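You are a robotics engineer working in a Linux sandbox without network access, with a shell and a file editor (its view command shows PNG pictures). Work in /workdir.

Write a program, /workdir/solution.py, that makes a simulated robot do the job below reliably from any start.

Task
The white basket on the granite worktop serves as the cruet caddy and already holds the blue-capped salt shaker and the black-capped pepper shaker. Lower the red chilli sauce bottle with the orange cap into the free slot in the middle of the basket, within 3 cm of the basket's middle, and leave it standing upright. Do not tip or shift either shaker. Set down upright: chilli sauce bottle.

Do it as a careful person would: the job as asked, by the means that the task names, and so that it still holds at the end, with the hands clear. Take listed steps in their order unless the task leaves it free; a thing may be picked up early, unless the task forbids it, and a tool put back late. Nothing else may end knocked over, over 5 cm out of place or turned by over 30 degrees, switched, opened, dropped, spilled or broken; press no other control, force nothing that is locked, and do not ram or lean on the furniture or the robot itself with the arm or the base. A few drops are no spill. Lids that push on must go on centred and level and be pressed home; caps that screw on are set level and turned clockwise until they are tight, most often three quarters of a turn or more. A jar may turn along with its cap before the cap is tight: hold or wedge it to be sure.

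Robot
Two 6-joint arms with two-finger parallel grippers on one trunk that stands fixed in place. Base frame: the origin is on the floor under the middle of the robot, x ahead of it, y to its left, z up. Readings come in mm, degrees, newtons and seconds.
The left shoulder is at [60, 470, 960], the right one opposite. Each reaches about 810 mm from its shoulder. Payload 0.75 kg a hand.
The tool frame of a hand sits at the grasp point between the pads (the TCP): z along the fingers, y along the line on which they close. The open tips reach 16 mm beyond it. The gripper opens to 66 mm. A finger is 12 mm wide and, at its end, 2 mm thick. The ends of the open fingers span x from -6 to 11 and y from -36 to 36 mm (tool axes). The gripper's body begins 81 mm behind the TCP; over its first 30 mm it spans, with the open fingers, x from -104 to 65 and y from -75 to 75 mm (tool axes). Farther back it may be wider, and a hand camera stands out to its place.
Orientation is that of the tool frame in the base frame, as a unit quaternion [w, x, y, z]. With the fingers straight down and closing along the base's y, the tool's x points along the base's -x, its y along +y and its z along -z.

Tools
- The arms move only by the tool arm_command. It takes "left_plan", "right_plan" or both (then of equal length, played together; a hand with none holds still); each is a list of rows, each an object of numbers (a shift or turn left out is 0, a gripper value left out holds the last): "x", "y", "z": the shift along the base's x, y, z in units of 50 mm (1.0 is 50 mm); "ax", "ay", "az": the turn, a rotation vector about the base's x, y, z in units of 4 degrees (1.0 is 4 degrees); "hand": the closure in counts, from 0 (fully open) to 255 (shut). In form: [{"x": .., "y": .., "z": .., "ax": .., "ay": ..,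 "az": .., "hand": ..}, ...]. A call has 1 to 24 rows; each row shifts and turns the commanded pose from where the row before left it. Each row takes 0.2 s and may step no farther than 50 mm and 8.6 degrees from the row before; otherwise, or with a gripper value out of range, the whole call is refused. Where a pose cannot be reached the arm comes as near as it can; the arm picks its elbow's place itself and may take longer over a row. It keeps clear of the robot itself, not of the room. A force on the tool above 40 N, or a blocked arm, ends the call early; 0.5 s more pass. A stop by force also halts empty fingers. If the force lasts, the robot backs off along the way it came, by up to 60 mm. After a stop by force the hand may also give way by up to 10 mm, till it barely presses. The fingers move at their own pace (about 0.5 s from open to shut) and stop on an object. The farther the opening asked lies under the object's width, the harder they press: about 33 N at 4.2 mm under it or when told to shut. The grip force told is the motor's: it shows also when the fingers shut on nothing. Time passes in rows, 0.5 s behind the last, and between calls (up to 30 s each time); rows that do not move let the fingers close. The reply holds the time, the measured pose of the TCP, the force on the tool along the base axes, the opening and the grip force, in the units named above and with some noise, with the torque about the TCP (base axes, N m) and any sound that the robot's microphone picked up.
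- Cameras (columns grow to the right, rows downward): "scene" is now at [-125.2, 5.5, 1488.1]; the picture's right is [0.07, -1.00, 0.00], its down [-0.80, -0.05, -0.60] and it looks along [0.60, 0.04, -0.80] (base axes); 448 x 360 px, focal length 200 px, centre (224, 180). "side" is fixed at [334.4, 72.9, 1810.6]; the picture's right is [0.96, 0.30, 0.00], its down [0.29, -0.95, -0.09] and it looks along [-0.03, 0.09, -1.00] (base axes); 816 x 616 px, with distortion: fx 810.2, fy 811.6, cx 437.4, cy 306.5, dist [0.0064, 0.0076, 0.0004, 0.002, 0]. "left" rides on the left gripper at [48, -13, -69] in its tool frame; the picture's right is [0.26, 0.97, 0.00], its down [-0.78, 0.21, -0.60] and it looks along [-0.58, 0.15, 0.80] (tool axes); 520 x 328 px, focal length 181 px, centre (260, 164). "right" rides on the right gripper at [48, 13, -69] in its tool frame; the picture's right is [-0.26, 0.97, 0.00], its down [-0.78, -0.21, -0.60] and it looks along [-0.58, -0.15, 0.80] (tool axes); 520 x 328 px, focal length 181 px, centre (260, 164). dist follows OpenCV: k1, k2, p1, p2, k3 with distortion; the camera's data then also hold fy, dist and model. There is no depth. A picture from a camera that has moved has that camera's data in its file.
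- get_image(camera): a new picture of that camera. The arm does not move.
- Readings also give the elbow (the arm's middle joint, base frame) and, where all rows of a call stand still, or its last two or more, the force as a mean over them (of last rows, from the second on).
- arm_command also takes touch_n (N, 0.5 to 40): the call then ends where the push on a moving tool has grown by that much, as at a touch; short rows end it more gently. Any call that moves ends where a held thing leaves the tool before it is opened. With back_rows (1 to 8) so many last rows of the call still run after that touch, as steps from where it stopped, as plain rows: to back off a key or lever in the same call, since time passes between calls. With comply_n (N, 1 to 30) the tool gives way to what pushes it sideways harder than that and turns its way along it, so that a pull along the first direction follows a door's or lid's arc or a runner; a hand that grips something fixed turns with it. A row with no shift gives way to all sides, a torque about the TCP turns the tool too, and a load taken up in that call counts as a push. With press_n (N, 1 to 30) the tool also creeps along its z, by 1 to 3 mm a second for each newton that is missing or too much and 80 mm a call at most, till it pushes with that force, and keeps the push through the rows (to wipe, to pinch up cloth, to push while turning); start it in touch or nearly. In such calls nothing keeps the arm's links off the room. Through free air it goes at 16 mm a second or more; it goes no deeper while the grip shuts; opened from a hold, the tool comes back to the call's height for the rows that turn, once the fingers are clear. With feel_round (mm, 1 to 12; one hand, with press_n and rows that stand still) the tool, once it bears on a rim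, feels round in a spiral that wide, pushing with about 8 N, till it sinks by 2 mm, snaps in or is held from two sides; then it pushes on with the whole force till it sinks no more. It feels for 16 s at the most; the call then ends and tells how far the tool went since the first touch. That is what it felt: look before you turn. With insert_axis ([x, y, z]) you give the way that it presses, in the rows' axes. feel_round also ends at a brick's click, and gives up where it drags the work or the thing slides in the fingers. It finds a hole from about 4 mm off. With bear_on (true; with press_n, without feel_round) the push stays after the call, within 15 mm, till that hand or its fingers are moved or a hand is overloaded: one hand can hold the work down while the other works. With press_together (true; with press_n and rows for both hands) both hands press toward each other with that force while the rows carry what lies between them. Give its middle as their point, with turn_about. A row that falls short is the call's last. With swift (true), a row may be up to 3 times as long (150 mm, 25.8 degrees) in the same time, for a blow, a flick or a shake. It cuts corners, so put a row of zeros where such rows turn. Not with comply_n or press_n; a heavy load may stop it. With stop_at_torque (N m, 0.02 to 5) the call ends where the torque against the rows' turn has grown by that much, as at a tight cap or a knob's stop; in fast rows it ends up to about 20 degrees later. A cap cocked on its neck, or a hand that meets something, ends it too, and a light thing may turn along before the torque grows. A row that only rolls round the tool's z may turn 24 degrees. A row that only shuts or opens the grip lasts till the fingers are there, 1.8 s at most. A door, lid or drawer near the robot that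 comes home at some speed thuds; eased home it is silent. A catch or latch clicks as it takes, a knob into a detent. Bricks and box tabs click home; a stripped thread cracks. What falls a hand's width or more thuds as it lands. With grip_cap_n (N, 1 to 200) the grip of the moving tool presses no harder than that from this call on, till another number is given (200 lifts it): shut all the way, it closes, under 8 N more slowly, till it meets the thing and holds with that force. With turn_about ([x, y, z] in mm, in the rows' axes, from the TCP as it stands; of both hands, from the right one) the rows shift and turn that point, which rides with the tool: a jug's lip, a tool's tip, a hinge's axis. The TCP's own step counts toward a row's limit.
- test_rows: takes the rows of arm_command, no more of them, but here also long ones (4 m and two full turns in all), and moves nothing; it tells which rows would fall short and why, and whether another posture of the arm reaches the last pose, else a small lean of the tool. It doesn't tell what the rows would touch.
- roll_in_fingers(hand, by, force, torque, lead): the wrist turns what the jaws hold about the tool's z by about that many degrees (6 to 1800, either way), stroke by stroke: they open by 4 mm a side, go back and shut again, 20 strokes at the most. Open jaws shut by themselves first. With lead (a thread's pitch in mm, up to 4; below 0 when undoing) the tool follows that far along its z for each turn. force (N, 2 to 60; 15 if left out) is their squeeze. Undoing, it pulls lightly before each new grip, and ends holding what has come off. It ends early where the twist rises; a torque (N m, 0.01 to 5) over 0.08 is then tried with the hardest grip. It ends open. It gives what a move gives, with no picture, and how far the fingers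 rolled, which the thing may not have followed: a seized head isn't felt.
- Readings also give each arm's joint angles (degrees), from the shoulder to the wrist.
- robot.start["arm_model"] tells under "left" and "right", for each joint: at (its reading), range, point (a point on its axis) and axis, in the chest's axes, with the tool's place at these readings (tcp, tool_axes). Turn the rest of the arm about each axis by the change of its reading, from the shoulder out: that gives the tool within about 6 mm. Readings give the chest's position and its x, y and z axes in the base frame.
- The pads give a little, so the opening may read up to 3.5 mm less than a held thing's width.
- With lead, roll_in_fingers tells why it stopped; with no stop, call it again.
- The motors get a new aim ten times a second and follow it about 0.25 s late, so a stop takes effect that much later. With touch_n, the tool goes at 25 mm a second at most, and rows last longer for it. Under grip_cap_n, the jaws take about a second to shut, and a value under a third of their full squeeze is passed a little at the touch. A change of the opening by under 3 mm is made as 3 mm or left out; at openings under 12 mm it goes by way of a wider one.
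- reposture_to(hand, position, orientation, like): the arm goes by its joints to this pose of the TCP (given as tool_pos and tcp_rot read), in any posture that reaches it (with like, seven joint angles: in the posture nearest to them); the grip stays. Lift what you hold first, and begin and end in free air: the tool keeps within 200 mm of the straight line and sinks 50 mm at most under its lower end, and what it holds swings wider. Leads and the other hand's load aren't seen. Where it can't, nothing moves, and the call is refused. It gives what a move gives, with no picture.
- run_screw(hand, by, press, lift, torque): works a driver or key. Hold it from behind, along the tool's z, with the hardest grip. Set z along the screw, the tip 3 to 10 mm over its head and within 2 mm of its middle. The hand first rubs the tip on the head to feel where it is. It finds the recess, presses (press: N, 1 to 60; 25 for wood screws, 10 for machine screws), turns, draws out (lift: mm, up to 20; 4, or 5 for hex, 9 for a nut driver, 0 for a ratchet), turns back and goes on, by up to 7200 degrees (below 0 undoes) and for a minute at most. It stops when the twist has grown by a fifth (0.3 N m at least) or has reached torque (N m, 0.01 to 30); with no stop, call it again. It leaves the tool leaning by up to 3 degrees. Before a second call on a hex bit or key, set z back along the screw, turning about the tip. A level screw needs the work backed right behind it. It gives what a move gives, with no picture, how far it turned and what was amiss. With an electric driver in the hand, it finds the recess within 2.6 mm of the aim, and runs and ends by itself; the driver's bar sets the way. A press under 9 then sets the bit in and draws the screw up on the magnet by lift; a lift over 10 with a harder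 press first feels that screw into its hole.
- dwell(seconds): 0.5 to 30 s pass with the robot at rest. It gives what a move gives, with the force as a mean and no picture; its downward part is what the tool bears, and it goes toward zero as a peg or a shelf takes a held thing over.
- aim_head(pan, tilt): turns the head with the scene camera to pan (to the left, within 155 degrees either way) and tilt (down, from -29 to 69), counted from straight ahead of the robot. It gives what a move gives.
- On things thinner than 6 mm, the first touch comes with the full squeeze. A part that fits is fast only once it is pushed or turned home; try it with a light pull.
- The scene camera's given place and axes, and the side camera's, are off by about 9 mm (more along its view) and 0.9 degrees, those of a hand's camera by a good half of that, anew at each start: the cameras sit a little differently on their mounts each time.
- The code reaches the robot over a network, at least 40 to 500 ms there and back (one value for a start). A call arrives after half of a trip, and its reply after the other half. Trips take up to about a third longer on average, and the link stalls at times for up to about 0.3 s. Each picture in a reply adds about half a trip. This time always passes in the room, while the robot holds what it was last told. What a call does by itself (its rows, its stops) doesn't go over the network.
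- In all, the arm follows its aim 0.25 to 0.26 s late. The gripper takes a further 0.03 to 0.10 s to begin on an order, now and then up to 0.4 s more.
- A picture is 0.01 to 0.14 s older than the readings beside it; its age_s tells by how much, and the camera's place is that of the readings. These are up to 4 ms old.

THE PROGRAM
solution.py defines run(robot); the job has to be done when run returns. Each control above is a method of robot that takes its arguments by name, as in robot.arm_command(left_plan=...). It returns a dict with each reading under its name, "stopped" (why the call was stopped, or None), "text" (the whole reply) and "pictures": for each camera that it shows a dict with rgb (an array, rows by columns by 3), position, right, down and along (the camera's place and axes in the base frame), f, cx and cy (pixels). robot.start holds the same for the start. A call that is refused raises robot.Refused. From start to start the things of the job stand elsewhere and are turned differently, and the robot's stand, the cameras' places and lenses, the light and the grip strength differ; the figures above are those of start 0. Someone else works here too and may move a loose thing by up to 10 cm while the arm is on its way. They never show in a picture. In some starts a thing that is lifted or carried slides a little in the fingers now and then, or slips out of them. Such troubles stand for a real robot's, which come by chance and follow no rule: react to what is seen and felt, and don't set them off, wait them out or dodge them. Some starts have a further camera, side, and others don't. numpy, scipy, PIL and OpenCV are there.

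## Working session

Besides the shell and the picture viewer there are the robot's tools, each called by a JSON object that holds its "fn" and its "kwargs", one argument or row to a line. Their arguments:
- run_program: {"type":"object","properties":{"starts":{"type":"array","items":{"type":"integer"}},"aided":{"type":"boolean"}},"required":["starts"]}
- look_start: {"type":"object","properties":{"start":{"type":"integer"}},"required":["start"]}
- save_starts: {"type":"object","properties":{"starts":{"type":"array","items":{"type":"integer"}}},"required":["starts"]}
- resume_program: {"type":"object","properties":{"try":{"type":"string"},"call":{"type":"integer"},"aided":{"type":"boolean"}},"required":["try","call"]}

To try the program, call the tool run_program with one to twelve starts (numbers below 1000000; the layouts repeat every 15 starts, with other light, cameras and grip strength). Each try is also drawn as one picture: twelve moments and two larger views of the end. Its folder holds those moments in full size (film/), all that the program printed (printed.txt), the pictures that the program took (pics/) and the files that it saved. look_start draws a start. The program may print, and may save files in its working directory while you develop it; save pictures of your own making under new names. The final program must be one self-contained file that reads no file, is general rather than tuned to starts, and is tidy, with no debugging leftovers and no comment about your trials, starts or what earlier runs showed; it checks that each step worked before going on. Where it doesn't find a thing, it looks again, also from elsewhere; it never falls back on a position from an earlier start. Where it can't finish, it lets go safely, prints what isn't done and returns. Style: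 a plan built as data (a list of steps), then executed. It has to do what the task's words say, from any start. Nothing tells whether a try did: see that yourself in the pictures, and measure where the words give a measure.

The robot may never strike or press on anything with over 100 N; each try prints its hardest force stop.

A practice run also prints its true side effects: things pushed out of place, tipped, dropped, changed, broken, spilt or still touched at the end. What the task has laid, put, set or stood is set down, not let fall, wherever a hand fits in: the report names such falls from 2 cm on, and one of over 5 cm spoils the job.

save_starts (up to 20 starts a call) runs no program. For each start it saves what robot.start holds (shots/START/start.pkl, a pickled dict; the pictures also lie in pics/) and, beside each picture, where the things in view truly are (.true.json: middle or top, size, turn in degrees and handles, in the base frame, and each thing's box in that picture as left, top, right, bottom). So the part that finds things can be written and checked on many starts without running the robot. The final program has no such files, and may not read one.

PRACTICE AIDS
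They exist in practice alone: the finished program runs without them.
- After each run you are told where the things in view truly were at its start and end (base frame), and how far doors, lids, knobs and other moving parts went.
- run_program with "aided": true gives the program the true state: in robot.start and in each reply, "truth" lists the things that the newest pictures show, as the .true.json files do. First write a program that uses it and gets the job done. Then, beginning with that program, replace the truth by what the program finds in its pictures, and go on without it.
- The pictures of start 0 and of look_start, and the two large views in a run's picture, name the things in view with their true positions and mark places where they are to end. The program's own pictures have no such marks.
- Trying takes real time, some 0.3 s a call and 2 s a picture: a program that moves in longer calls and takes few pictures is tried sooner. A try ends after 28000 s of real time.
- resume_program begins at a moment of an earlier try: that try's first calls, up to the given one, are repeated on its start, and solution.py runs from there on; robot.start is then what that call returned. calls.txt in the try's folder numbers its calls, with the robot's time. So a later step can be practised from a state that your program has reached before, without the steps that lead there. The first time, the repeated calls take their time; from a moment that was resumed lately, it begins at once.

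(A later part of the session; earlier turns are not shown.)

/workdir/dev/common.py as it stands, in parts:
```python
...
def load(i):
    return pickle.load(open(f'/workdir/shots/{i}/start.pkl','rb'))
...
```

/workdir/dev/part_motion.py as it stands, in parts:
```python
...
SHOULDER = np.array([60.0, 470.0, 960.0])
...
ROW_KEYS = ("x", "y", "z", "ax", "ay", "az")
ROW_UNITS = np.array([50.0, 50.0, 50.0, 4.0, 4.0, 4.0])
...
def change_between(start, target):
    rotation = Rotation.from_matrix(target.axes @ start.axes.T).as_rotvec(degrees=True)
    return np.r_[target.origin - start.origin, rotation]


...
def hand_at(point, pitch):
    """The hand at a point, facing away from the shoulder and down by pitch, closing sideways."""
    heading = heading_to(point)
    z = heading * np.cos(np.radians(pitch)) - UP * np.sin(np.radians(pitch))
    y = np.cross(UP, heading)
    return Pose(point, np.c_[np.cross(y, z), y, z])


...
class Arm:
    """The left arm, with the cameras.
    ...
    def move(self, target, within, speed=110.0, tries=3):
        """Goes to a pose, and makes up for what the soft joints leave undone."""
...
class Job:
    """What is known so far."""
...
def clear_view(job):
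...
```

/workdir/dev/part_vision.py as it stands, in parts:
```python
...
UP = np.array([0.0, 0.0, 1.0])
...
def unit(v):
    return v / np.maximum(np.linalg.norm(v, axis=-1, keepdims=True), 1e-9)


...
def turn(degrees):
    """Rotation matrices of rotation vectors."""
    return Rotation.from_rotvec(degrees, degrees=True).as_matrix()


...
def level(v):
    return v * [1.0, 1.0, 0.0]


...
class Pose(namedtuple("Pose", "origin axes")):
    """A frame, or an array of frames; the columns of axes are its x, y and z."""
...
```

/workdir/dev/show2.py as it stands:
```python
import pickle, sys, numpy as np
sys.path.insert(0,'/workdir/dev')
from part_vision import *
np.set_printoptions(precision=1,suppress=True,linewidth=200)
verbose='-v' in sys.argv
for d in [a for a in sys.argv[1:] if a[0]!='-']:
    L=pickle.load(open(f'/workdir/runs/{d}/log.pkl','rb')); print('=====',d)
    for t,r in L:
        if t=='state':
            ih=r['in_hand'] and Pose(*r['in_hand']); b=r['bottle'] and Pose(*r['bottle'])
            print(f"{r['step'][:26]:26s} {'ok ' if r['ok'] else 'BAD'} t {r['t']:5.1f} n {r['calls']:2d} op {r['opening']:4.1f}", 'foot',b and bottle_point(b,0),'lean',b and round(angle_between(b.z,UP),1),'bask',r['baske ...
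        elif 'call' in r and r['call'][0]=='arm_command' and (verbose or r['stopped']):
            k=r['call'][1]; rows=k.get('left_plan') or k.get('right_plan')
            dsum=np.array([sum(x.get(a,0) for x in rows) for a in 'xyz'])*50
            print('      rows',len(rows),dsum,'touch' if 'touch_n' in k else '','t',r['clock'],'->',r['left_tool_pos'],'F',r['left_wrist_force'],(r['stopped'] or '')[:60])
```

View /workdir/start0/pics/000_scene.png

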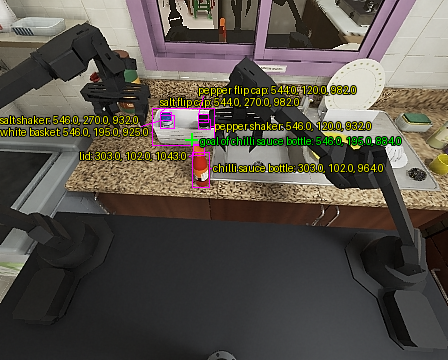

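```bash
cd /workdir/dev; ls ../runs; ls ../runs/006_start105; python show2.py 006_start105 006_start106 006_start104; cat t_force.py; cat t_lean.py
```

```text
002_start0
003_start0
004_start1
004_start10
004_start11
004_start12
004_start2
004_start3
004_start4
004_start5
004_start6
004_start7
004_start8
004_start9
005_start100
005_start101
005_start102
005_start103
006_start104
006_start105
006_start106
006_start107
006_start108
006_start109
calls.txt
film
film.png
log.pkl
pics
printed.txt
solution.py
===== 006_start105
clear the view             ok  t   2.8 n  1 op 66.1 foot None lean None bask None inh None
find the bottle and the ba ok  t   4.1 n  3 op 66.1 foot [309.7 105.  880. ] lean 0.1 bask [568.9 212.9] inh None
look at the bottle         ok  t   7.8 n  2 op 66.1 foot [299.2 104.9 880. ] lean 0.0 bask [568.9 212.9] inh None
come close to it           ok  t  12.9 n  5 op 66.1 foot [307.2  97.5 880. ] lean 0.0 bask [568.9 212.9] inh None
put the fingers round its  ok  t  18.7 n  6 op 66.1 foot [305.3 100.3 880. ] lean 0.0 bask [568.9 212.9] inh None
grip it                    ok  t  20.6 n  2 op 32.2 foot [306.6  98.6 880.2] lean 1.3 bask [564.5 208.2] inh [-1.   0.7 -7. ]
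      rows 11 [  2.   -2.8 135.7]  t 23.5 -> [308.3, 95.4, 1142.7] F [1.4, -0.8, 1.1] stopped in row 8 (left hand): the held thing left the tool; 
lift it                    BAD t  23.5 n  1 op  0.0 foot [306.6  98.6 880.2] lean 1.3 bask [564.5 208.2] inh [-1.   0.7 -7. ]
put the bottle back        ok  t  23.5 n  0 op  0.0 foot [306.6  98.6 880.2] lean 1.3 bask [564.5 208.2] inh [-1.   0.7 -7. ]
let go                     ok  t  25.2 n  1 op 66.1 foot [306.6  98.6 880.2] lean 1.3 bask [564.5 208.2] inh None
withdraw the hand          ok  t  25.2 n  0 op 66.1 foot [306.6  98.6 880.2] lean 1.3 bask [564.5 208.2] inh None
clear the view             ok  t  28.9 n  1 op 66.1 foot [306.6  98.6 880.2] lean 1.3 bask [564.5 208.2] inh None
find the bottle and the ba ok  t  30.1 n  3 op 66.1 foot [317.8 115.1 880. ] lean 0.1 bask [569.3 213. ] inh None
look at the bottle         ok  t  33.6 n  2 op 66.1 foot [308.9 111.7 880. ] lean 0.0 bask [569.3 213. ] inh None
come close to it           ok  t  35.9 n  2 op 66.1 foot [313.9 107.5 880. ] lean 0.0 bask [569.3 213. ] inh None
put the fingers round its  ok  t  39.3 n  3 op 66.1 foot [312.5 109.4 880. ] lean 0.0 bask [569.3 213. ] inh None
grip it                    ok  t  41.2 n  2 op 27.0 foot [312.7 107.6 880.1] lean 1.3 bask [564.  207.3] inh [ 4.4  0.5 -6.7]
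      rows 11 [  1.3  -3.  135.8]  t 44.4 -> [319.9, 98.6, 1154.1] F [-0.7, 1.6, -2.2] stopped in row 9 (left hand): the held thing left the tool; 
lift it                    BAD t  44.4 n  1 op  0.0 foot [312.7 107.6 880.1] lean 1.3 bask [564.  207.3] inh [ 4.4  0.5 -6.7]
put the bottle back        ok  t  44.4 n  0 op  0.0 foot [312.7 107.6 880.1] lean 1.3 bask [564.  207.3] inh [ 4.4  0.5 -6.7]
let go                     ok  t  46.0 n  1 op 65.8 foot [312.7 107.6 880.1] lean 1.3 bask [564.  207.3] inh None
withdraw the hand          ok  t  46.0 n  0 op 65.8 foot [312.7 107.6 880.1] lean 1.3 bask [564.  207.3] inh None
clear the view             ok  t  49.7 n  1 op 65.8 foot [312.7 107.6 880.1] lean 1.3 bask [564.  207.3] inh None
find the bottle and the ba ok  t  52.4 n  5 op 65.8 foot [292.8 111.9 880. ] lean 0.0 bask [576.7 204.5] inh None
look at the bottle         BAD t  55.9 n  2 op 65.8 foot [292.8 111.9 880. ] lean 0.0 bask [576.7 204.5] inh None
put the bottle back        ok  t  55.9 n  0 op 65.8 foot [292.8 111.9 880. ] lean 0.0 bask [576.7 204.5] inh None
let go                     ok  t  55.9 n  0 op 65.8 foot [292.8 111.9 880. ] lean 0.0 bask [576.7 204.5] inh None
withdraw the hand          ok  t  58.6 n  1 op 65.8 foot [292.8 111.9 880. ] lean 0.0 bask [576.7 204.5] inh None
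clear the view             ok  t  61.3 n  1 op 65.8 foot [292.8 111.9 880. ] lean 0.0 bask [576.7 204.5] inh None
find the bottle and the ba ok  t  64.1 n  5 op 65.8 foot [322.2 116.3 880. ] lean 0.0 bask [576.5 204.5] inh None
look at the bottle         BAD t  67.7 n  2 op 65.8 foot [322.2 116.3 880. ] lean 0.0 bask [576.5 204.5] inh None
put the bottle back        ok  t  67.7 n  0 op 65.8 foot [322.2 116.3 880. ] lean 0.0 bask [576.5 204.5] inh None
let go                     ok  t  67.7 n  0 op 65.8 foot [322.2 116.3 880. ] lean 0.0 bask [576.5 204.5] inh None
withdraw the hand          ok  t  70.5 n  1 op 65.8 foot [322.2 116.3 880. ] lean 0.0 bask [576.5 204.5] inh None
clear the view             ok  t  73.0 n  1 op 65.8 foot [322.2 116.3 880. ] lean 0.0 bask [576.5 204.5] inh None
find the bottle and the ba ok  t  75.8 n  5 op 65.8 foot [295.3 114.3 880. ] lean 0.0 bask [577.2 209.7] inh None
look at the bottle         BAD t  79.3 n  2 op 65.8 foot [295.3 114.3 880. ] lean 0.0 bask [577.2 209.7] inh None
put the bottle back        ok  t  79.3 n  0 op 65.8 foot [295.3 114.3 880. ] lean 0.0 bask [577.2 209.7] inh None
let go                     ok  t  79.3 n  0 op 65.8 foot [295.3 114.3 880. ] lean 0.0 bask [577.2 209.7] inh None
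withdraw the hand          ok  t  82.0 n  1 op 65.8 foot [295.3 114.3 880. ] lean 0.0 bask [577.2 209.7] inh None
clear the view             ok  t  84.7 n  1 op 65.8 foot [295.3 114.3 880. ] lean 0.0 bask [577.2 209.7] inh None
find the bottle and the ba ok  t  85.9 n  3 op 65.8 foot [292.2 111.3 880. ] lean 0.0 bask [577.3 208.1] inh None
look at the bottle         BAD t  89.7 n  2 op 65.8 foot [292.2 111.3 880. ] lean 0.0 bask [577.3 208.1] inh None
put the bottle back        ok  t  89.7 n  0 op 65.8 foot [292.2 111.3 880. ] lean 0.0 bask [577.3 208.1] inh None
let go                     ok  t  89.7 n  0 op 65.8 foot [292.2 111.3 880. ] lean 0.0 bask [577.3 208.1] inh None
withdraw the hand          ok  t  92.4 n  1 op 65.8 foot [292.2 111.3 880. ] lean 0.0 bask [577.3 208.1] inh None
clear the view             ok  t  95.0 n  1 op 65.8 foot [292.2 111.3 880. ] lean 0.0 bask [577.3 208.1] inh None
find the bottle and the ba ok  t  96.2 n  3 op 65.8 foot [292.6 109.7 880. ] lean 0.0 bask [577.5 207.9] inh None
look at the bottle         BAD t  99.9 n  2 op 65.8 foot [292.6 109.7 880. ] lean 0.0 bask [577.5 207.9] inh None
put the bottle back        ok  t  99.9 n  0 op 65.8 foot [292.6 109.7 880. ] lean 0.0 bask [577.5 207.9] inh None
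let go                     ok  t  99.9 n  0 op 65.8 foot [292.6 109.7 880. ] lean 0.0 bask [577.5 207.9] inh None
withdraw the hand          ok  t 102.6 n  1 op 65.8 foot [292.6 109.7 880. ] lean 0.0 bask [577.5 207.9] inh None
clear the view             ok  t 105.3 n  1 op 65.8 foot [292.6 109.7 880. ] lean 0.0 bask [577.5 207.9] inh None
find the bottle and the ba ok  t 106.4 n  3 op 65.8 foot [292.6 109.9 880. ] lean 0.0 bask [577.5 208.1] inh None
look at the bottle         BAD t 110.1 n  2 op 65.8 foot [292.6 109.9 880. ] lean 0.0 bask [577.5 208.1] inh None
put the bottle back        ok  t 110.1 n  0 op 65.8 foot [292.6 109.9 880. ] lean 0.0 bask [577.5 208.1] inh None
let go                     ok  t 110.1 n  0 op 65.8 foot [292.6 109.9 880. ] lean 0.0 bask [577.5 208.1] inh None
withdraw the hand          ok  t 112.8 n  1 op 65.8 foot [292.6 109.9 880. ] lean 0.0 bask [577.5 208.1] inh None
clear the view             ok  t 115.5 n  1 op 65.8 foot [292.6 109.9 880. ] lean 0.0 bask [577.5 208.1] inh None
===== 006_start106
clear the view             ok  t   3.9 n  2 op 66.0 foot None lean None bask None inh None
find the bottle and the ba ok  t   5.2 n  3 op 66.0 foot [396.3 218.8 880. ] lean 0.1 bask [566.9 167.9] inh None
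look at the bottle         ok  t   8.0 n  2 op 66.0 foot [400.5 202.9 880. ] lean 0.0 bask [566.9 167.9] inh None
come close to it           ok  t  11.9 n  3 op 66.0 foot [396.1 203.  880. ] lean 0.0 bask [566.9 167.9] inh None
put the fingers round its  ok  t  15.2 n  3 op 66.0 foot [395.5 202.9 880. ] lean 0.0 bask [566.9 167.9] inh None
grip it                    ok  t  17.3 n  2 op 28.3 foot [393.3 203.3 879.8] lean 0.7 bask [566.2 152.1] inh [ 4.6  0.1 -3. ]
lift it                    ok  t  21.8 n  3 op 27.1 foot [ 396.7  199.6 1011.3] lean 1.4 bask [566.2 152.1] inh [ 6.7 -0.4 -4.1]
      rows 2 [  5.3  -1.6 -10.9]  t 26.9 -> [574.2, 148.5, 1171.6] F [10.7, -6.9, 8.3] stopped in row 2 (left hand): the force on the tool passed i
carry it over the slot     BAD t  26.9 n  2 op 27.1 foot [ 396.7  199.6 1011.3] lean 1.4 bask [566.2 152.1] inh [ 6.7 -0.4 -4.1]
      rows 14 [-172.6   50.    -0.2]  t 28.5 -> [568.8, 149.4, 1149.8] F [-25.1, 14.8, -19.9] stopped in row 4 (left hand): the force on the tool passed i
put the bottle back        BAD t  28.5 n  2 op 27.1 foot [ 566.3  152.8 1016.3] lean 0.5 bask [566.2 152.1] inh [ 6.6 -0.3 -4.1]
clear the view             BAD t  28.5 n  0 op 27.1 foot [ 566.3  152.8 1016.3] lean 0.5 bask [566.2 152.1] inh [ 6.6 -0.3 -4.1]
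      rows 3 [-6.7  3.9 21.6]  t 29.9 -> [571.8, 148.8, 1146.1] F [-17.4, 10.6, -14.9] stopped in row 3 (left hand): the force on the tool passed i
put the bottle back        BAD t  29.9 n  1 op 27.1 foot [ 566.3  152.8 1016.3] lean 0.5 bask [566.2 152.1] inh [ 6.6 -0.3 -4.1]
clear the view             BAD t  29.9 n  0 op 27.1 foot [ 566.3  152.8 1016.3] lean 0.5 bask [566.2 152.1] inh [ 6.6 -0.3 -4.1]
put the bottle back        ok  t  48.1 n 14 op 26.9 foot [399.1 200.8 879.6] lean 1.5 bask [566.2 152.1] inh [ 7.2 -0.6 -4.6]
let go                     ok  t  50.0 n  1 op 65.9 foot [399.1 200.8 879.6] lean 1.5 bask [566.2 152.1] inh None
withdraw the hand          ok  t  52.5 n  1 op 65.9 foot [399.1 200.8 879.6] lean 1.5 bask [566.2 152.1] inh None
clear the view             ok  t  56.2 n  2 op 65.9 foot [399.1 200.8 879.6] lean 1.5 bask [566.2 152.1] inh None
find the bottle and the ba ok  t  57.5 n  3 op 65.9 foot [397.2 216.9 880. ] lean 0.0 bask [566.7 167.7] inh None
look at the bottle         ok  t  60.5 n  2 op 65.9 foot [399.4 201.1 880. ] lean 0.0 bask [566.7 167.7] inh None
come close to it           ok  t  64.2 n  3 op 65.9 foot [397.5 201.3 880. ] lean 0.0 bask [566.7 167.7] inh None
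put the fingers round its  ok  t  66.3 n  2 op 65.9 foot [396.7 201.  880. ] lean 0.0 bask [566.7 167.7] inh None
grip it                    ok  t  68.1 n  2 op 27.9 foot [395.8 202.6 880.1] lean 0.3 bask [566.3 151.9] inh [ 4.3 -0.1 -2.9]
lift it                    ok  t  72.5 n  3 op 27.4 foot [ 397.8  198.8 1010.3] lean 0.9 bask [566.3 151.9] inh [ 5.4 -0.2 -3.5]
      rows 2 [  5.6   0.9 -11.9]  t 77.7 -> [572.6, 149.3, 1169.5] F [13.7, -7.4, 10.1] stopped in row 2 (left hand): the force on the tool passed i
carry it over the slot     BAD t  77.7 n  2 op 27.4 foot [ 397.8  198.8 1010.3] lean 0.9 bask [566.3 151.9] inh [ 5.4 -0.2 -3.5]
put the bottle back        ok  t  93.4 n 13 op 27.4 foot [398.6 198.7 880.2] lean 0.1 bask [566.3 151.9] inh [ 4.8  0.1 -3.1]
let go                     ok  t  95.4 n  1 op 66.0 foot [398.6 198.7 880.2] lean 0.1 bask [566.3 151.9] inh None
withdraw the hand          ok  t  97.9 n  1 op 66.0 foot [398.6 198.7 880.2] lean 0.1 bask [566.3 151.9] inh None
clear the view             ok  t 101.8 n  2 op 66.0 foot [398.6 198.7 880.2] lean 0.1 bask [566.3 151.9] inh None
find the bottle and the ba ok  t 103.0 n  3 op 66.0 foot [399.8 215.1 880. ] lean 0.1 bask [566.7 167.8] inh None
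look at the bottle         ok  t 106.0 n  2 op 66.0 foot [402.7 198.7 880. ] lean 0.0 bask [566.7 167.8] inh None
come close to it           ok  t 109.9 n  3 op 66.0 foot [400.3 199.3 880. ] lean 0.0 bask [566.7 167.8] inh None
put the fingers round its  ok  t 112.1 n  2 op 66.0 foot [399.4 199.  880. ] lean 0.0 bask [566.7 167.8] inh None
grip it                    ok  t 114.0 n  2 op 29.1 foot [398.1 198.6 880.1] lean 0.8 bask [566.3 151.7] inh [ 2.7 -0.  -1.6]
lift it                    ok  t 118.5 n  3 op 28.6 foot [ 407.6  190.9 1010.3] lean 3.8 bask [566.3 151.7] inh [ 3.9  0.1 -2. ]
carry it over the slot     ok  t 123.3 n  3 op 27.9 foot [ 569.4  152.2 1016.3] lean 1.6 bask [566.3 151.7] inh [ 5.9 -0.2 -2.3]
line it up with the slot   ok  t 124.8 n  2 op 27.9 foot [ 569.4  152.2 1016.3] lean 1.6 bask [565.  153.8] inh [ 5.9 -0.2 -2.3]
      rows 11 [ -0.4   0.3 -82.7]  t 126.6 -> [575.1, 147.5, 1134.6] F [-27.0, 15.5, -19.6] stopped in row 5 (left hand): the force on the tool passed i
lower it between the shake BAD t 126.6 n  1 op 27.9 foot [ 569.4  152.2 1016.3] lean 1.6 bask [565.  153.8] inh [ 5.9 -0.2 -2.3]
      rows 4 [-1.9  2.8 37.1]  t 127.3 -> [575.6, 147.2, 1134.1] F [3.4, -2.2, 2.4] stopped in row 1 (left hand): the force on the tool passed i
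put the bottle back        BAD t 127.3 n  1 op 27.9 foot [ 569.4  152.2 1016.3] lean 1.6 bask [565.  153.8] inh [ 5.9 -0.2 -2.3]
clear the view             BAD t 127.3 n  0 op 27.9 foot [ 569.4  152.2 1016.3] lean 1.6 bask [565.  153.8] inh [ 5.9 -0.2 -2.3]
put the bottle back        ok  t 142.6 n 12 op 27.8 foot [398.6 198.7 880.6] lean 0.9 bask [565.  153.8] inh [ 5.3  0.  -1.8]
let go                     ok  t 144.4 n  1 op 65.8 foot [398.6 198.7 880.6] lean 0.9 bask [565.  153.8] inh None
withdraw the hand          ok  t 146.8 n  1 op 65.8 foot [398.6 198.7 880.6] lean 0.9 bask [565.  153.8] inh None
clear the view             ok  t 150.6 n  2 op 65.8 foot [398.6 198.7 880.6] lean 0.9 bask [565.  153.8] inh None
find the bottle and the ba ok  t 151.7 n  3 op 65.8 foot [399.3 216.2 880. ] lean 0.1 bask [566.7 167.8] inh None
look at the bottle         ok  t 154.8 n  2 op 65.8 foot [402.3 199.6 880. ] lean 0.0 bask [566.7 167.8] inh None
come close to it           ok  t 157.3 n  2 op 65.8 foot [399.6 200.8 880. ] lean 0.0 bask [566.7 167.8] inh None
put the fingers round its  ok  t 159.5 n  2 op 65.8 foot [399.1 199.9 880. ] lean 0.0 bask [566.7 167.8] inh None
grip it                    ok  t 161.3 n  2 op 27.8 foot [397.6 200.  880. ] lean 0.5 bask [566.5 151.5] inh [ 4.6  0.  -3.7]
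lift it                    ok  t 165.7 n  3 op 27.6 foot [ 399.2  199.1 1013. ] lean 0.3 bask [566.5 151.5] inh [ 5.   0.  -3.4]
carry it over the slot     ok  t 170.5 n  3 op 27.5 foot [ 568.3  150.9 1016.4] lean 1.2 bask [566.5 151.5] inh [ 5.1 -0.2 -4.3]
line it up with the slot   ok  t 171.9 n  2 op 27.5 foot [ 568.3  150.9 1016.4] lean 1.2 bask [564.9 153.7] inh [ 5.1 -0.2 -4.3]
lower it between the shake ok  t 178.1 n  5 op 27.5 foot [562.5 154.  929.8] lean 1.1 bask [565.2 151.9] inh [ 4.9 -0.  -4.1]
set it down                ok  t 185.1 n  6 op 27.5 foot [563.3 152.1 887. ] lean 0.4 bask [565.2 151.9] inh [ 5.2 -0.3 -4.4]
let go                     ok  t 186.8 n  1 op 65.5 foot [563.3 152.1 887. ] lean 0.4 bask [565.2 151.9] inh None
withdraw the hand          ok  t 189.3 n  1 op 65.5 foot [563.3 152.1 887. ] lean 0.4 bask [565.2 151.9] inh None
check that it stands uprig ok  t 189.3 n  1 op 65.5 foot [563.3 152.1 887. ] lean 0.4 bask [565.2 151.9] inh None
take the hand clear        ok  t 194.5 n  2 op 65.5 foot [563.3 152.1 887. ] lean 0.4 bask [565.2 151.9] inh None
check that it stands in th ok  t 195.7 n  2 op 65.5 foot [563.3 152.1 887. ] lean 0.4 bask [565.2 151.9] inh None
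===== 006_start104
clear the view             ok  t   8.3 n  3 op 66.0 foot None lean None bask None inh None
find the bottle and the ba ok  t   9.8 n  3 op 66.0 foot [319.7 213.4 880. ] lean 0.0 bask [511.  146.7] inh None
look at the bottle         ok  t  13.3 n  2 op 66.0 foot [337.5 208.8 880. ] lean 0.0 bask [511.  146.7] inh None
come close to it           ok  t  16.6 n  2 op 66.0 foot [338.1 209.2 880. ] lean 0.0 bask [511.  146.7] inh None
put the fingers round its  ok  t  20.6 n  3 op 66.0 foot [337.9 210.6 880. ] lean 0.0 bask [511.  146.7] inh None
grip it                    ok  t  22.9 n  2 op 27.0 foot [337.1 210.9 880.1] lean 1.0 bask [529.2 143.9] inh [ 6.  -0.1 -5.5]
      rows 11 [  1.8  -1.9 135.8]  t 26.4 -> [345.6, 203.7, 1150.7] F [-0.7, -0.3, 0.7] stopped in row 9 (left hand): the held thing left the tool; 
lift it                    BAD t  26.4 n  1 op  0.0 foot [337.1 210.9 880.1] lean 1.0 bask [529.2 143.9] inh [ 6.  -0.1 -5.5]
put the bottle back        ok  t  26.4 n  0 op  0.0 foot [337.1 210.9 880.1] lean 1.0 bask [529.2 143.9] inh [ 6.  -0.1 -5.5]
let go                     ok  t  28.2 n  1 op 66.0 foot [337.1 210.9 880.1] lean 1.0 bask [529.2 143.9] inh None
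withdraw the hand          ok  t  28.2 n  0 op 66.0 foot [337.1 210.9 880.1] lean 1.0 bask [529.2 143.9] inh None
clear the view             ok  t  31.2 n  1 op 66.0 foot [337.1 210.9 880.1] lean 1.0 bask [529.2 143.9] inh None
find the bottle and the ba ok  t  32.5 n  3 op 66.0 foot [321.7 198.9 880. ] lean 0.0 bask [511.1 146.8] inh None
look at the bottle         ok  t  36.1 n  2 op 66.0 foot [338.8 194.1 880. ] lean 0.0 bask [511.1 146.8] inh None
come close to it           ok  t  41.4 n  4 op 66.0 foot [338.9 194.7 880. ] lean 0.0 bask [511.1 146.8] inh None
put the fingers round its  ok  t  45.5 n  3 op 66.0 foot [339.9 196.2 880. ] lean 0.0 bask [511.1 146.8] inh None
grip it                    ok  t  47.6 n  2 op 28.8 foot [339.8 196.  880.2] lean 0.6 bask [529.2 144.1] inh [ 3.4  0.1 -3.3]
      rows 11 [  1.2  -1.2 135.7]  t 51.0 -> [345.5, 188.9, 1134.6] F [-0.3, -1.4, 2.7] stopped in row 8 (left hand): the held thing left the tool; 
lift it                    BAD t  51.0 n  1 op  0.0 foot [339.8 196.  880.2] lean 0.6 bask [529.2 144.1] inh [ 3.4  0.1 -3.3]
put the bottle back        ok  t  51.0 n  0 op  0.0 foot [339.8 196.  880.2] lean 0.6 bask [529.2 144.1] inh [ 3.4  0.1 -3.3]
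let go                     ok  t  52.9 n  1 op 65.7 foot [339.8 196.  880.2] lean 0.6 bask [529.2 144.1] inh None
withdraw the hand          ok  t  52.9 n  0 op 65.7 foot [339.8 196.  880.2] lean 0.6 bask [529.2 144.1] inh None
clear the view             ok  t  56.0 n  1 op 65.7 foot [339.8 196.  880.2] lean 0.6 bask [529.2 144.1] inh None
find the bottle and the ba ok  t  57.2 n  3 op 65.7 foot [323.5 189.2 880. ] lean 0.1 bask [511.1 146.9] inh None
look at the bottle         ok  t  60.9 n  2 op 65.7 foot [342.5 182.7 880. ] lean 0.0 bask [511.1 146.9] inh None
come close to it           ok  t  64.2 n  2 op 65.7 foot [340.7 185.9 880. ] lean 0.0 bask [511.1 146.9] inh None
put the fingers round its  ok  t  66.8 n  2 op 65.7 foot [341.7 186.  880. ] lean 0.0 bask [511.1 146.9] inh None
grip it                    ok  t  69.5 n  2 op 29.4 foot [340.4 186.2 880.2] lean 0.1 bask [529.3 143.7] inh [ 2.4  0.1 -2.3]
lift it                    ok  t  74.2 n  3 op 29.4 foot [ 342.6  186.4 1011.1] lean 0.7 bask [529.3 143.7] inh [ 2.4  0.1 -2.3]
carry it over the slot     ok  t  78.7 n  2 op 29.4 foot [ 529.6  141.7 1023.8] lean 2.1 bask [529.3 143.7] inh [ 2.8 -0.2 -2.9]
line it up with the slot   ok  t  80.5 n  2 op 29.4 foot [ 529.6  141.7 1023.8] lean 2.1 bask [529.  145.3] inh [ 2.8 -0.2 -2.9]
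lower it between the shake ok  t  86.3 n  4 op 29.1 foot [526.2 146.8 924.2] lean 1.6 bask [530.1 145.9] inh [ 2.5 -0.1 -2.5]
set it down                ok  t  93.7 n  6 op 29.1 foot [528.6 146.1 884.6] lean 1.1 bask [530.1 145.9] inh [ 2.7 -0.  -2.1]
let go                     ok  t  95.8 n  1 op 66.0 foot [528.6 146.1 884.6] lean 1.1 bask [530.1 145.9] inh None
withdraw the hand          ok  t  98.4 n  1 op 66.0 foot [528.6 146.1 884.6] lean 1.1 bask [530.1 145.9] inh None
check that it stands uprig ok  t  98.4 n  1 op 66.0 foot [528.6 146.1 884.6] lean 1.1 bask [530.1 145.9] inh None
take the hand clear        ok  t 104.0 n  2 op 66.0 foot [528.6 146.1 884.6] lean 1.1 bask [530.1 145.9] inh None
check that it stands in th ok  t 105.3 n  2 op 66.0 foot [528.6 146.1 884.6] lean 1.1 bask [530.1 145.9] inh None
from t_hand import *
import glob
for d in sorted(glob.glob('/workdir/runs/'+sys.argv[1])):
    L=pickle.load(open(d+'/log.pkl','rb')); rows=[]
    for t,r in L:
        if 'call' in r and r['call'][0]=='arm_command':
            tl=tool(r); w=np.linalg.norm(tl.origin-200*tl.z-[60,470,960]); rows.append((w,np.linalg.norm(r['left_wrist_force']),r['left_joint angles'][3],r['left_joint angles'][1],r['left_joint angles'][5]))
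    rows=np.array(rows)
    print(d[-12:],[f"{lo}:{rows[(rows[:,0]>lo)&(rows[:,0]<=lo+20),1].max(initial=0):.0f}" for lo in range(460,610,20)], 'min reach',rows[rows[:,0].argmin()].round(0),'min|q6|',np.abs(rows[:,4]).min())
from t_hand import *
import glob
def scenes(d,step='find the bottle and the basket',n=99):
    L=runlog(d); return [list(r['pictures'].items())[0] for t,r in L if t==step and r.get('call',('',))[0]=='get_image' and r['call'][1]['camera']!='left'][:n]
def report(tag,p):
    v=View(p); t0=time.time(); S=[bottle_resting(v,l) for l in (0,35,55,90)]
    print(tag,' | '.join(f'{s.likeness:.2f} {s.outline:.2f} {s.pose.origin[:2].round(0)} {angle_between(s.pose.z,UP):.0f}' if s.pose else '-' for s in S),f'{time.time()-t0:.1f}s')
if __name__=='__main__':
    for k,(c,p) in enumerate(scenes('006_start105',n=7)): report(f'105 {c}',p)
    for k,(c,p) in enumerate(scenes('005_start101',n=6)): report(f'101 {c}',p)
    for k,(c,p) in enumerate(scenes('005_start100',n=6)[4:]): report(f'100 {c}',p)
    for i in range(1,13): report(i,pic(runlog(f'004_start{i}'),'park_scene')[0])
```

View /workdir/runs/006_start105/film.png

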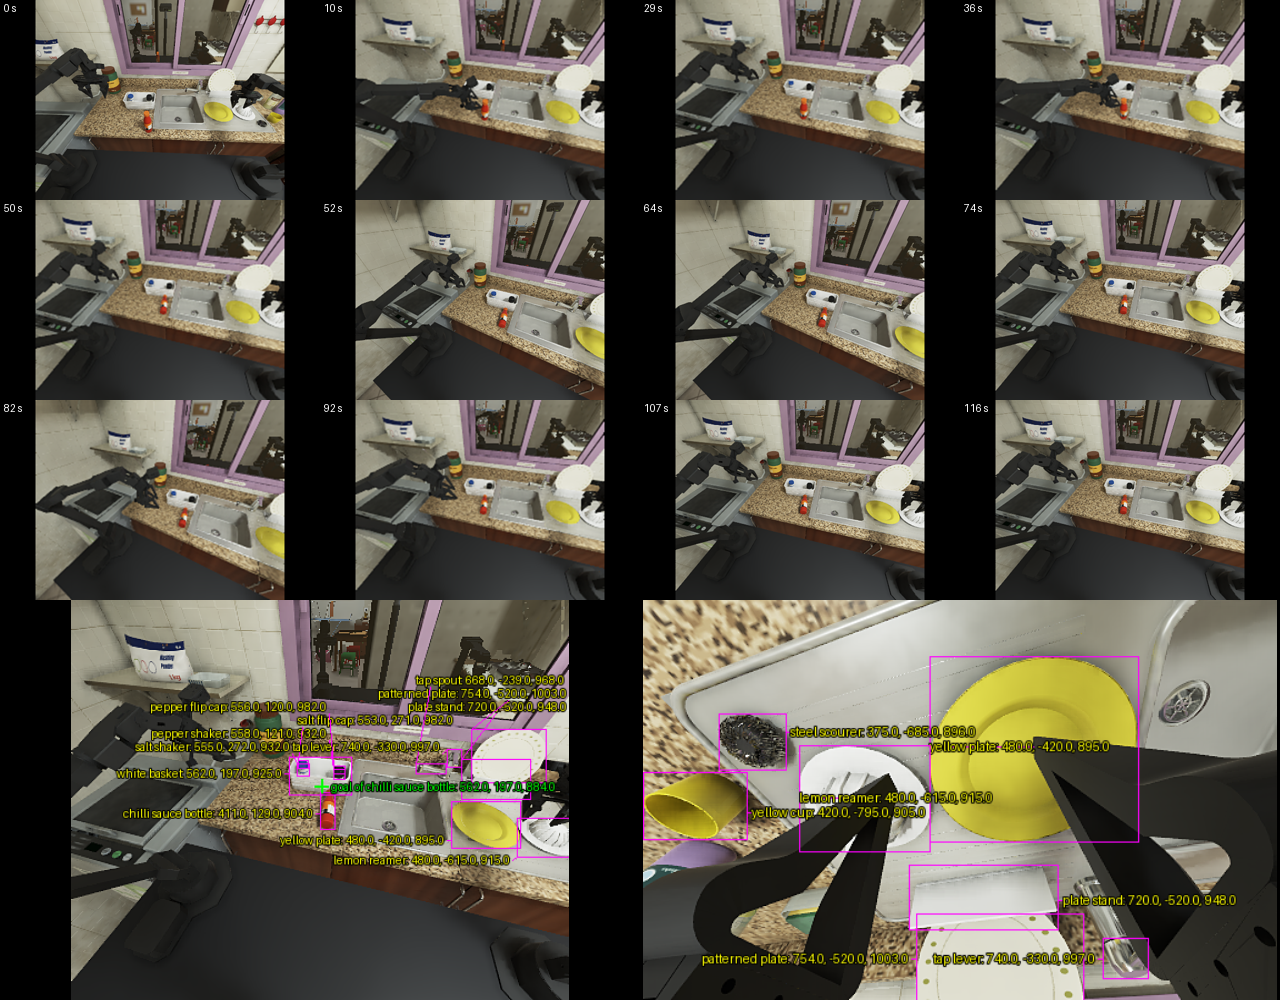

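```bash
cd /workdir/runs; cat 006_start105/printed.txt | head -30; head -30 006_start105/calls.txt | cut -c1-220; cat ../dev/t_hand.py; python - <<'E'
import pickle
s=pickle.load(open('/workdir/shots/0/start.pkl','rb'))
import json
for k,v in s['arm_model'].items():
    if k=='left': print(k,json.dumps(v) if not isinstance(v,str) else v)
E
```

```text
Couldn't lift it: stopped in row 8 (left hand): the held thing left the tool; the commanded pose is now the measured one.
Couldn't lift it: stopped in row 9 (left hand): the held thing left the tool; the commanded pose is now the measured one.
Couldn't look at the bottle: the bottle isn't where it was.
Couldn't look at the bottle: the bottle isn't where it was.
Couldn't look at the bottle: the bottle isn't where it was.
Couldn't look at the bottle: the bottle isn't where it was.
Couldn't look at the bottle: the bottle isn't where it was.
Couldn't look at the bottle: the bottle isn't where it was.
Not done: the bottle isn't known to stand upright in the middle of the basket.
1 2.8 s arm_command
2 4.1 s aim_head
3 4.2 s get_image
4 4.5 s get_image
5 7.8 s arm_command
6 8.0 s get_image
7 10.2 s arm_command
8 11.3 s arm_command
9 11.4 s get_image
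10 12.9 s arm_command
11 13.0 s get_image
12 15.3 s arm_command
13 16.3 s arm_command
14 16.5 s get_image
15 17.6 s arm_command
16 18.7 s arm_command
17 18.8 s get_image
18 20.6 s arm_command
19 20.7 s get_image
20 23.5 s arm_command
21 25.2 s arm_command
22 28.9 s arm_command
23 30.1 s aim_head
24 30.2 s get_image
25 30.5 s get_image
26 33.6 s arm_command
27 33.7 s get_image
28 35.9 s arm_command
29 36.0 s get_image
30 38.2 s arm_command
import sys,time; sys.path.insert(0,'/workdir/dev')
from common import *
from part_vision import *
np.set_printoptions(precision=1,suppress=True,linewidth=200)
def tool(r):
    q=r['left_tcp_rot']; return Pose(np.array(r['left_tool_pos'],float),Rotation.from_quat([*q[1:],q[0]]).as_matrix())
def T(r): return {o['name']:o for o in r['truth'] if 'centre' in o}
def setup(i):
    L=runlog(f'004_start{i}'); st=L[0][1]
    nom=tool(st).inverse().times(camera_pose(st['pictures']['left']))
    mount=calibrate_mount([st['pictures']['left'],pic(L,'park_left')[0],pic(L,'look_left')[0]],nom,st['left_opening'])
    return L,nom,mount
if __name__=='__main__':
  print(T(pic(runlog('004_start3'),'lift_left')[1])['chilli sauce bottle'])
  for i in range(1,13):
    t0=time.time(); L,nom,mount=setup(i)
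    print(i,'mount',mount and mount.origin-nom.origin, f'{time.time()-t0:.1f}s')
    exp=None
    for t in ('look','near','in','shut','lift0','lift','over','half','touch','open','back'):
        p,r=pic(L,t+'_left'); tl=tool(reading_before(L,t+'_left')); v=View(p,tl.times(mount))
        b=T(pic(L,t+'_scene')[1]).get('chilli sauce bottle') or T(r)['chilli sauce bottle']
        c=np.array(b['centre'],float)
        t0=time.time()
        if t in('look','back'): s=bottle_near(v,Pose(c+[10,-10,0],np.eye(3)),40,10)
        elif t in ('near','in','shut','open'): s=bottle_near(v,exp,12,5)
        else: s=bottle_near(v,tl.times(inh),12,10)
        exp=s.pose; inh=tl.inverse().times(s.pose)
        print(f'   {t:6s} like {s.likeness:.2f} out {s.outline:.2f} err',s.pose.origin-c,'tilt',swing(UP,s.pose.z)[:2],'true',b['tilt'],'top in tool',bottle_point(inh,155),f'{time.time()-t0:.1f}s')
left {"at": [37.01, -7.49, 0.0, 86.46, -0.01, 101.55, 36.88], "range": [[-175.0, 175.0], [-104.0, 70.0], [0.0, 0.0], [2.0, 178.0], [-175.0, 175.0], [-105.0, 126.0], [-175.0, 175.0]], "point": [[60.0, 470.0, -48.0], [60.0, 470.0, 0.0], [60.0, 470.0, 0.0], [75.9, 458.0, 305.2], [232.7, 339.8, 343.5], [311.1, 280.8, 362.6], [310.3, 281.3, 257.9]], "axis": [[0.0, 0.0, -1.0], [0.6019, 0.7986, 0.0], [0.0, 0.0, 0.0], [0.6019, 0.7986, 0.0], [-0.7838, 0.5908, -0.1913], [0.6019, 0.7986, 0.0002], [0.0072, -0.0056, 1.0]], "slides": [false, false, false, false, false, false, false], "tcp": [309.7, 281.9, 162.9], "tool_axes": [[-1.0, 0.0014, 0.0064], [0.0015, 1.0, 0.0056], [-0.0064, 0.0056, -1.0]]}
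```

```bash
cd /workdir/runs; python - <<'E'
import pickle,glob,numpy as np
for d in sorted(glob.glob('00[456]*')):
    L=pickle.load(open(d+'/log.pkl','rb'))
    out=[]
    for t,r in L:
        if t!='state' and r.get('stopped') and 'left the tool' in r['stopped']: out.append((t,r['stopped'][:18],r['left_tool_pos'][2],r.get('left_gripper_force')))
    gf=[r['left_gripper_force'] for t,r in L if t!='state' and 'left_gripper_force' in r and 20<r['left_opening']<40]
    print(d,round(float(np.median(gf)),1) if gf else None,out)
E
python - <<'E'
import pickle
L=pickle.load(open('/workdir/runs/006_start105/log.pkl','rb'))
for t,r in L:
    if t=='lift it': print(r['text'][:900]); print()
E
cd /workdir/dev; python t_lean.py | head -8
```

```text
004_start1 29.9 []
004_start10 21.1 []
004_start11 32.7 []
004_start12 22.5 []
004_start2 31.6 []
004_start3 31.9 []
004_start4 22.0 [('lift', 'stopped in row 5 (', 1101.4, 16.5)]
004_start5 19.8 []
004_start6 31.1 [('lift', 'stopped in row 5 (', 1100.0, 25.5)]
004_start7 33.0 [('lift', 'stopped in row 5 (', 1103.2, 25.8)]
004_start8 32.5 []
004_start9 32.5 []
005_start100 28.8 []
005_start101 22.9 []
005_start102 32.9 []
005_start103 25.5 []
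006_start104 26.2 [('lift it', 'stopped in row 9 (', 1150.7, 20.7), ('lift it', 'stopped in row 8 (', 1134.6, 19.7)]
006_start105 33.0 [('lift it', 'stopped in row 8 (', 1142.7, 25.9), ('lift it', 'stopped in row 9 (', 1154.1, 25.3)]
006_start106 20.8 []
006_start107 21.9 [('lift it', 'stopped in row 8 (', 1136.7, 17.4)]
006_start108 21.9 []
006_start109 33.1 []
clock: 23.5
left_tool_pos: [308.3, 95.4, 1142.7]
left_tcp_rot: [0.312, 0.442, 0.823, -0.171]
left_wrist_force: [1.4, -0.8, 1.1]
left_torque: [-0.02, 0.14, 0.0]
left_opening: 0.0
left_gripper_force: 25.9
left_joint angles: [56.3, -7.9, 0.0, 92.9, 0.4, 53.3, -0.3]
left_elbow: [70.1, 454.9, 1265.2]
right_tool_pos: [396.0, -469.9, 1036.6]
right_tcp_rot: [-0.004, 0.0, 1.0, 0.0]
right_wrist_force: [0.3, -0.1, 0.8]
right_torque: [-0.02, 0.05, 0.01]
right_opening: 66.1
right_gripper_force: 0.0
right_joint angles: [0.0, -3.9, 0.0, 99.0, 0.0, 85.4, 0.0]
right_elbow: [99.1, -469.8, 1263.1]
left joints allow a turn about the tool's z of: [170.0, -170.0]
chest position: [-0.0, -0.1, 960.0]
chest axes: [[1.0, 0.0, 0.0], [0.0, 1.0, 0.0], [0.0, 0.0, 1.0]]
head pan, tilt: [15.0, 45.0]
stopped in row 8 (left hand): the held thing left the tool; the commanded pose is now the measured one

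clock: 44.4
left_tool_pos: [319.9, 98.6, 1154.1]
left_tcp_rot: [0.317, 0.432, 0.827, -0.17]
left_wrist_force: [-0.7, 1.6, -2.2]
left_torque: [-0.22, -0.05, -0.01]
left_opening: 0.0
left_gripper_force: 25.3
left_joint angles: [54.7, -7.1, 0.0, 90.0, 0.9, 55.1, -0.7]
left_elbow: [73.0, 452.0, 1265.0]
right_tool_pos: [396.1, -469.9, 1036.5]
right_tcp_rot: [-0.004, 0.0, 1.0, 0.001]
right_wrist_force: [0.2, -0.5, 0.4]
right_torque: [0.01, 0.03, -0.02]
right_opening: 66.1
right_gripper_force: 0.0
right_joint angles: [0.0, -3.9, 0.0, 99.0, 0.1, 85.4, 0.0]
right_elbow: [99.1, -469.8, 1263.1]
left joints allow a turn about the tool's z of: [170.0, -170.0]
chest position: [-0.0, -0.1, 960.0]
chest axes: [[1.0, 0.0, 0.0], [0.0, 1.0, 0.0], [0.0, 0.0, 1.0]]
head pan, tilt: [15.0, 45.0]
heard: thud
stopped in row 9 (left hand): the held thing left the tool; the commanded pose is now the measured one

105 scene 0.92 0.83 [310. 105.] 0 | 0.89 0.84 [305. 104.] 2 | 0.80 0.79 [306. 104.] 21 | 0.72 0.57 [406. 124.] 90 0.6s
105 scene 0.93 0.80 [318. 115.] 0 | 0.83 0.72 [313. 113.] 10 | 0.80 0.66 [313. 113.] 28 | 0.75 0.60 [412. 138.] 90 0.6s
105 scene 0.55 0.41 [292. 112.] 0 | 0.50 0.84 [304. 114.] 38 | 0.65 0.57 [307. 122.] 53 | 0.76 0.77 [422. 135.] 90 0.6s
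105 scene 0.57 0.43 [293. 110.] 0 | 0.56 0.83 [309. 112.] 33 | 0.67 0.52 [304. 115.] 58 | 0.80 0.83 [423. 131.] 90 0.6s
105 scene 0.36 0.62 [358. 125.] 0 | 0.59 0.73 [306. 116.] 33 | 0.56 0.74 [317. 118.] 46 | 0.76 0.74 [422. 135.] 90 0.6s
105 scene 0.59 0.45 [322. 116.] 0 | 0.59 0.86 [310. 113.] 33 | 0.65 0.52 [304. 114.] 57 | 0.80 0.79 [422. 131.] 90 0.6s
105 scene 0.36 0.63 [358. 124.] 0 | 0.49 0.81 [304. 114.] 38 | 0.54 0.70 [318. 118.] 45 | 0.77 0.73 [422. 135.] 90 0.6s
101 scene 0.85 0.84 [506.  72.] 0 | 0.85 0.86 [507.  72.] 2 | 0.87 0.86 [524.  73.] 5 | 0.57 0.76 [638.  85.] 90 0.5s
```

```bash
cd /workdir/dev; cat > x_reach.py <<'E'

def run(robot):
    arm = Arm(robot)
    job = Job(robot)
    clear_view(job); arm = job.arm
    def q(axes):
        x, y, z, w = Rotation.from_matrix(axes).as_quat(); return [w, x, y, z]
    def J(): return arm.reading["left_joint angles"], arm.reading["left_tool_pos"], arm.reading["left_wrist_force"], arm.reading["clock"]
    print(J())
    h = unit(np.array([0.7, -0.7, 0]))
    def P(r, z): return level(SHOULDER) + r * h + z * UP
    arm.move(hand_at(P(380, 1130), 90), 10); print("vertical", J())
    like = list(arm.reading["left_joint angles"]); like[4] = 0; like[5] = -30; like[6] = 0
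    t = hand_at(P(400, 1130), 0)
    arm.reading = robot.reposture_to(hand="left", position=t.origin.tolist(), orientation=q(t.axes), like=like)
    print(arm.reading["text"][-300:]); print("level", J())
    for pitch in (-10, 0, 20):
        for r in (300, 330, 360, 400, 450):
            c = change_between(arm.tool, hand_at(P(r, 975), pitch))
            res = robot.test_rows(left_plan=[dict(zip(ROW_KEYS, (c / ROW_UNITS).tolist()))])
            print(pitch, r, res["text"][-260:].replace("\n", " "))
    arm.move(hand_at(P(400, 1150), 45), 10, tries=1); print("rows through the straight wrist", J())
    arm.move(hand_at(P(400, 1150), 45), 10); print("again", J())
    t = hand_at(P(380, 1130), 90); t = Pose(t.origin, turn(165 * UP) @ t.axes)
    like = list(arm.reading["left_joint angles"]); like[4] = 0; like[5] = 60; like[6] = 0
    arm.reading = robot.reposture_to(hand="left", position=t.origin.tolist(), orientation=q(t.axes), like=like)
    print("yawed", J())
    like[5] = -30
    t = hand_at(P(400, 1130), 0)
    arm.reading = robot.reposture_to(hand="left", position=t.origin.tolist(), orientation=q(t.axes), like=like)
    print("level", J())
E
cat part_vision.py part_motion.py x_reach.py > ../solution.py
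```

```text
(no output)
```

{"fn": "run_program", "kwargs": {
  "starts": [3]
}}

```text
start 3: the program ran to its end; ended at 21 s after 22 calls; force stops 0; side effects: none; picture: runs/007_start3/film.png
truly, at the start (base frame, mm): chilli sauce bottle middle [324.0, 211.0, 964.0], turned 78.0 degrees; white basket top [526.0, 145.0, 884.0], turned -90.0 degrees; salt shaker middle [526.0, 220.0, 932.0], turned -90.0 degrees; pepper shaker middle [526.0, 70.0, 932.0], turned -90.0 degrees; lid middle [324.0, 211.0, 1043.0], turned 78.0 degrees; yellow plate middle [480.0, -470.0, 895.0], turned -90.0 degrees; salt flip cap middle [524.0, 220.0, 982.0], turned to -0.0 degrees (shut 0.0, open 125.0); lemon reamer middle [480.0, -665.0, 915.0], turned -90.0 degrees; steel scourer middle [375.0, -735.0, 896.0], turned -90.0 degrees; white basket middle [526.0, 145.0, 925.0], turned -90.0 degrees; pepper flip cap middle [524.0, 70.0, 982.0], turned to -0.0 degrees (shut 0.0, open 125.0); tap spout middle [668.0, -289.0, 968.0], turned to 0.0 degrees (shut -25.0, open 20.0); tap lever middle [740.0, -380.0, 997.0], turned to -0.0 degrees (shut 0.0, open 28.0); plate stand middle [720.0, -570.0, 948.0], turned -90.0 degrees; patterned plate middle [754.0, -570.0, 1003.0], turned -90.0 degrees; yellow cup middle [420.0, -845.0, 905.0], turned -90.0 degrees
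truly, at the end (base frame, mm): chilli sauce bottle middle [324.0, 211.0, 964.0], turned 78.0 degrees; white basket top [526.0, 145.0, 884.0], turned -90.0 degrees; salt shaker middle [526.0, 220.0, 932.0], turned -90.0 degrees; pepper shaker middle [526.0, 70.0, 932.0], turned -90.0 degrees; lid middle [324.0, 211.0, 1043.0], turned 78.0 degrees; yellow plate middle [480.0, -470.0, 895.0], turned -90.0 degrees; salt flip cap middle [524.0, 220.0, 982.0], turned to -0.0 degrees (shut 0.0, open 125.0); pepper flip cap middle [524.0, 70.0, 982.0], turned to -0.0 degrees (shut 0.0, open 125.0); lemon reamer middle [480.0, -665.0, 915.0], turned -90.0 degrees; white basket middle [526.0, 145.0, 925.0], turned -90.0 degrees; steel scourer middle [375.0, -735.0, 896.0], turned -90.0 degrees; tap spout middle [668.0, -289.0, 968.0], turned to 0.0 degrees (shut -25.0, open 20.0); tap lever middle [740.0, -380.0, 997.0], turned to -0.0 degrees (shut 0.0, open 28.0); plate stand middle [720.0, -570.0, 948.0], turned -90.0 degrees; patterned plate middle [754.0, -570.0, 1003.0], turned -90.0 degrees; yellow cup middle [420.0, -845.0, 905.0], turned -90.0 degrees
truly, parts that move: salt flip cap turns from 0 (shut) to 125 (open) degrees: -0 at the start, -0 to -0 on the way, -0 at the end; pepper flip cap turns from 0 (shut) to 125 (open) degrees: -0 at the start, -0 to -0 on the way, -0 at the end; tap spout turns from -25 (shut) to 20 (open) degrees: 0 at the start, 0 to 0 on the way, 0 at the end; tap lever turns from 0 (shut) to 28 (open) degrees: -0 at the start, -0 to -0 on the way, -0 at the end
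([16.0, -45.1, 0.0, 115.9, 0.7, 64.9, -0.6], [302.3, 398.6, 1170.1], [6.7, -3.0, 11.1], 4.2)
vertical ([44.8, 4.9, 0.0, 70.5, 0.1, 103.8, 0.3], [328.1, 203.3, 1129.2], [-11.7, 12.1, -13.2], 7.2)
ght_torque: [0.03, 0.12, 0.04]
right_opening: 66.1
right_gripper_force: 0.1
right_joint angles: [0.0, -3.8, 0.0, 99.0, -0.1, 85.4, -0.1]
right_elbow: [99.0, -470.2, 1262.8]
chest position: [-0.1, -0.1, 960.0]
chest axes: [[1.0, 0.0, 0.0], [0.0, 1.0, 0.0], [0.0, 0.0, 1.0]]
head pan, tilt: [2.0, 41.9]
level ([45.0, -23.4, 0.0, 139.6, 0.2, -24.4, 0.0], [346.0, 184.3, 1120.2], [8.2, -10.5, 2.5], 10.6)
-10 300 every row is in reach
-10 330 every row is in reach
-10 360 every row is in reach
-10 400 every row is in reach
-10 450 every row is in reach
0 300 every row is in reach
0 330 every row is in reach
0 360 every row is in reach
0 400 every row is in reach
0 450 every row is in reach
20 300 every row is in reach
20 330 every row is in reach
20 360 every row is in reach
20 400 every row is in reach
20 450 every row is in reach
rows through the straight wrist ([45.0, -20.4, 0.0, 104.8, -0.7, 49.5, 0.3], [340.0, 192.8, 1153.0], [-7.8, 8.6, -10.5], 14.8)
again ([45.0, -20.4, 0.0, 104.8, -0.7, 49.5, 0.3], [340.0, 192.8, 1153.0], [-7.8, 8.6, -10.5], 14.8)
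yawed ([44.9, 6.0, 0.0, 70.1, 0.1, 104.4, 164.6], [328.9, 201.9, 1124.6], [-11.8, 12.4, -13.5], 17.7)
level ([45.2, -23.4, 0.0, 139.6, 1.1, -24.4, -0.8], [345.9, 184.3, 1120.0], [7.7, -11.0, 2.3], 21.1)
```

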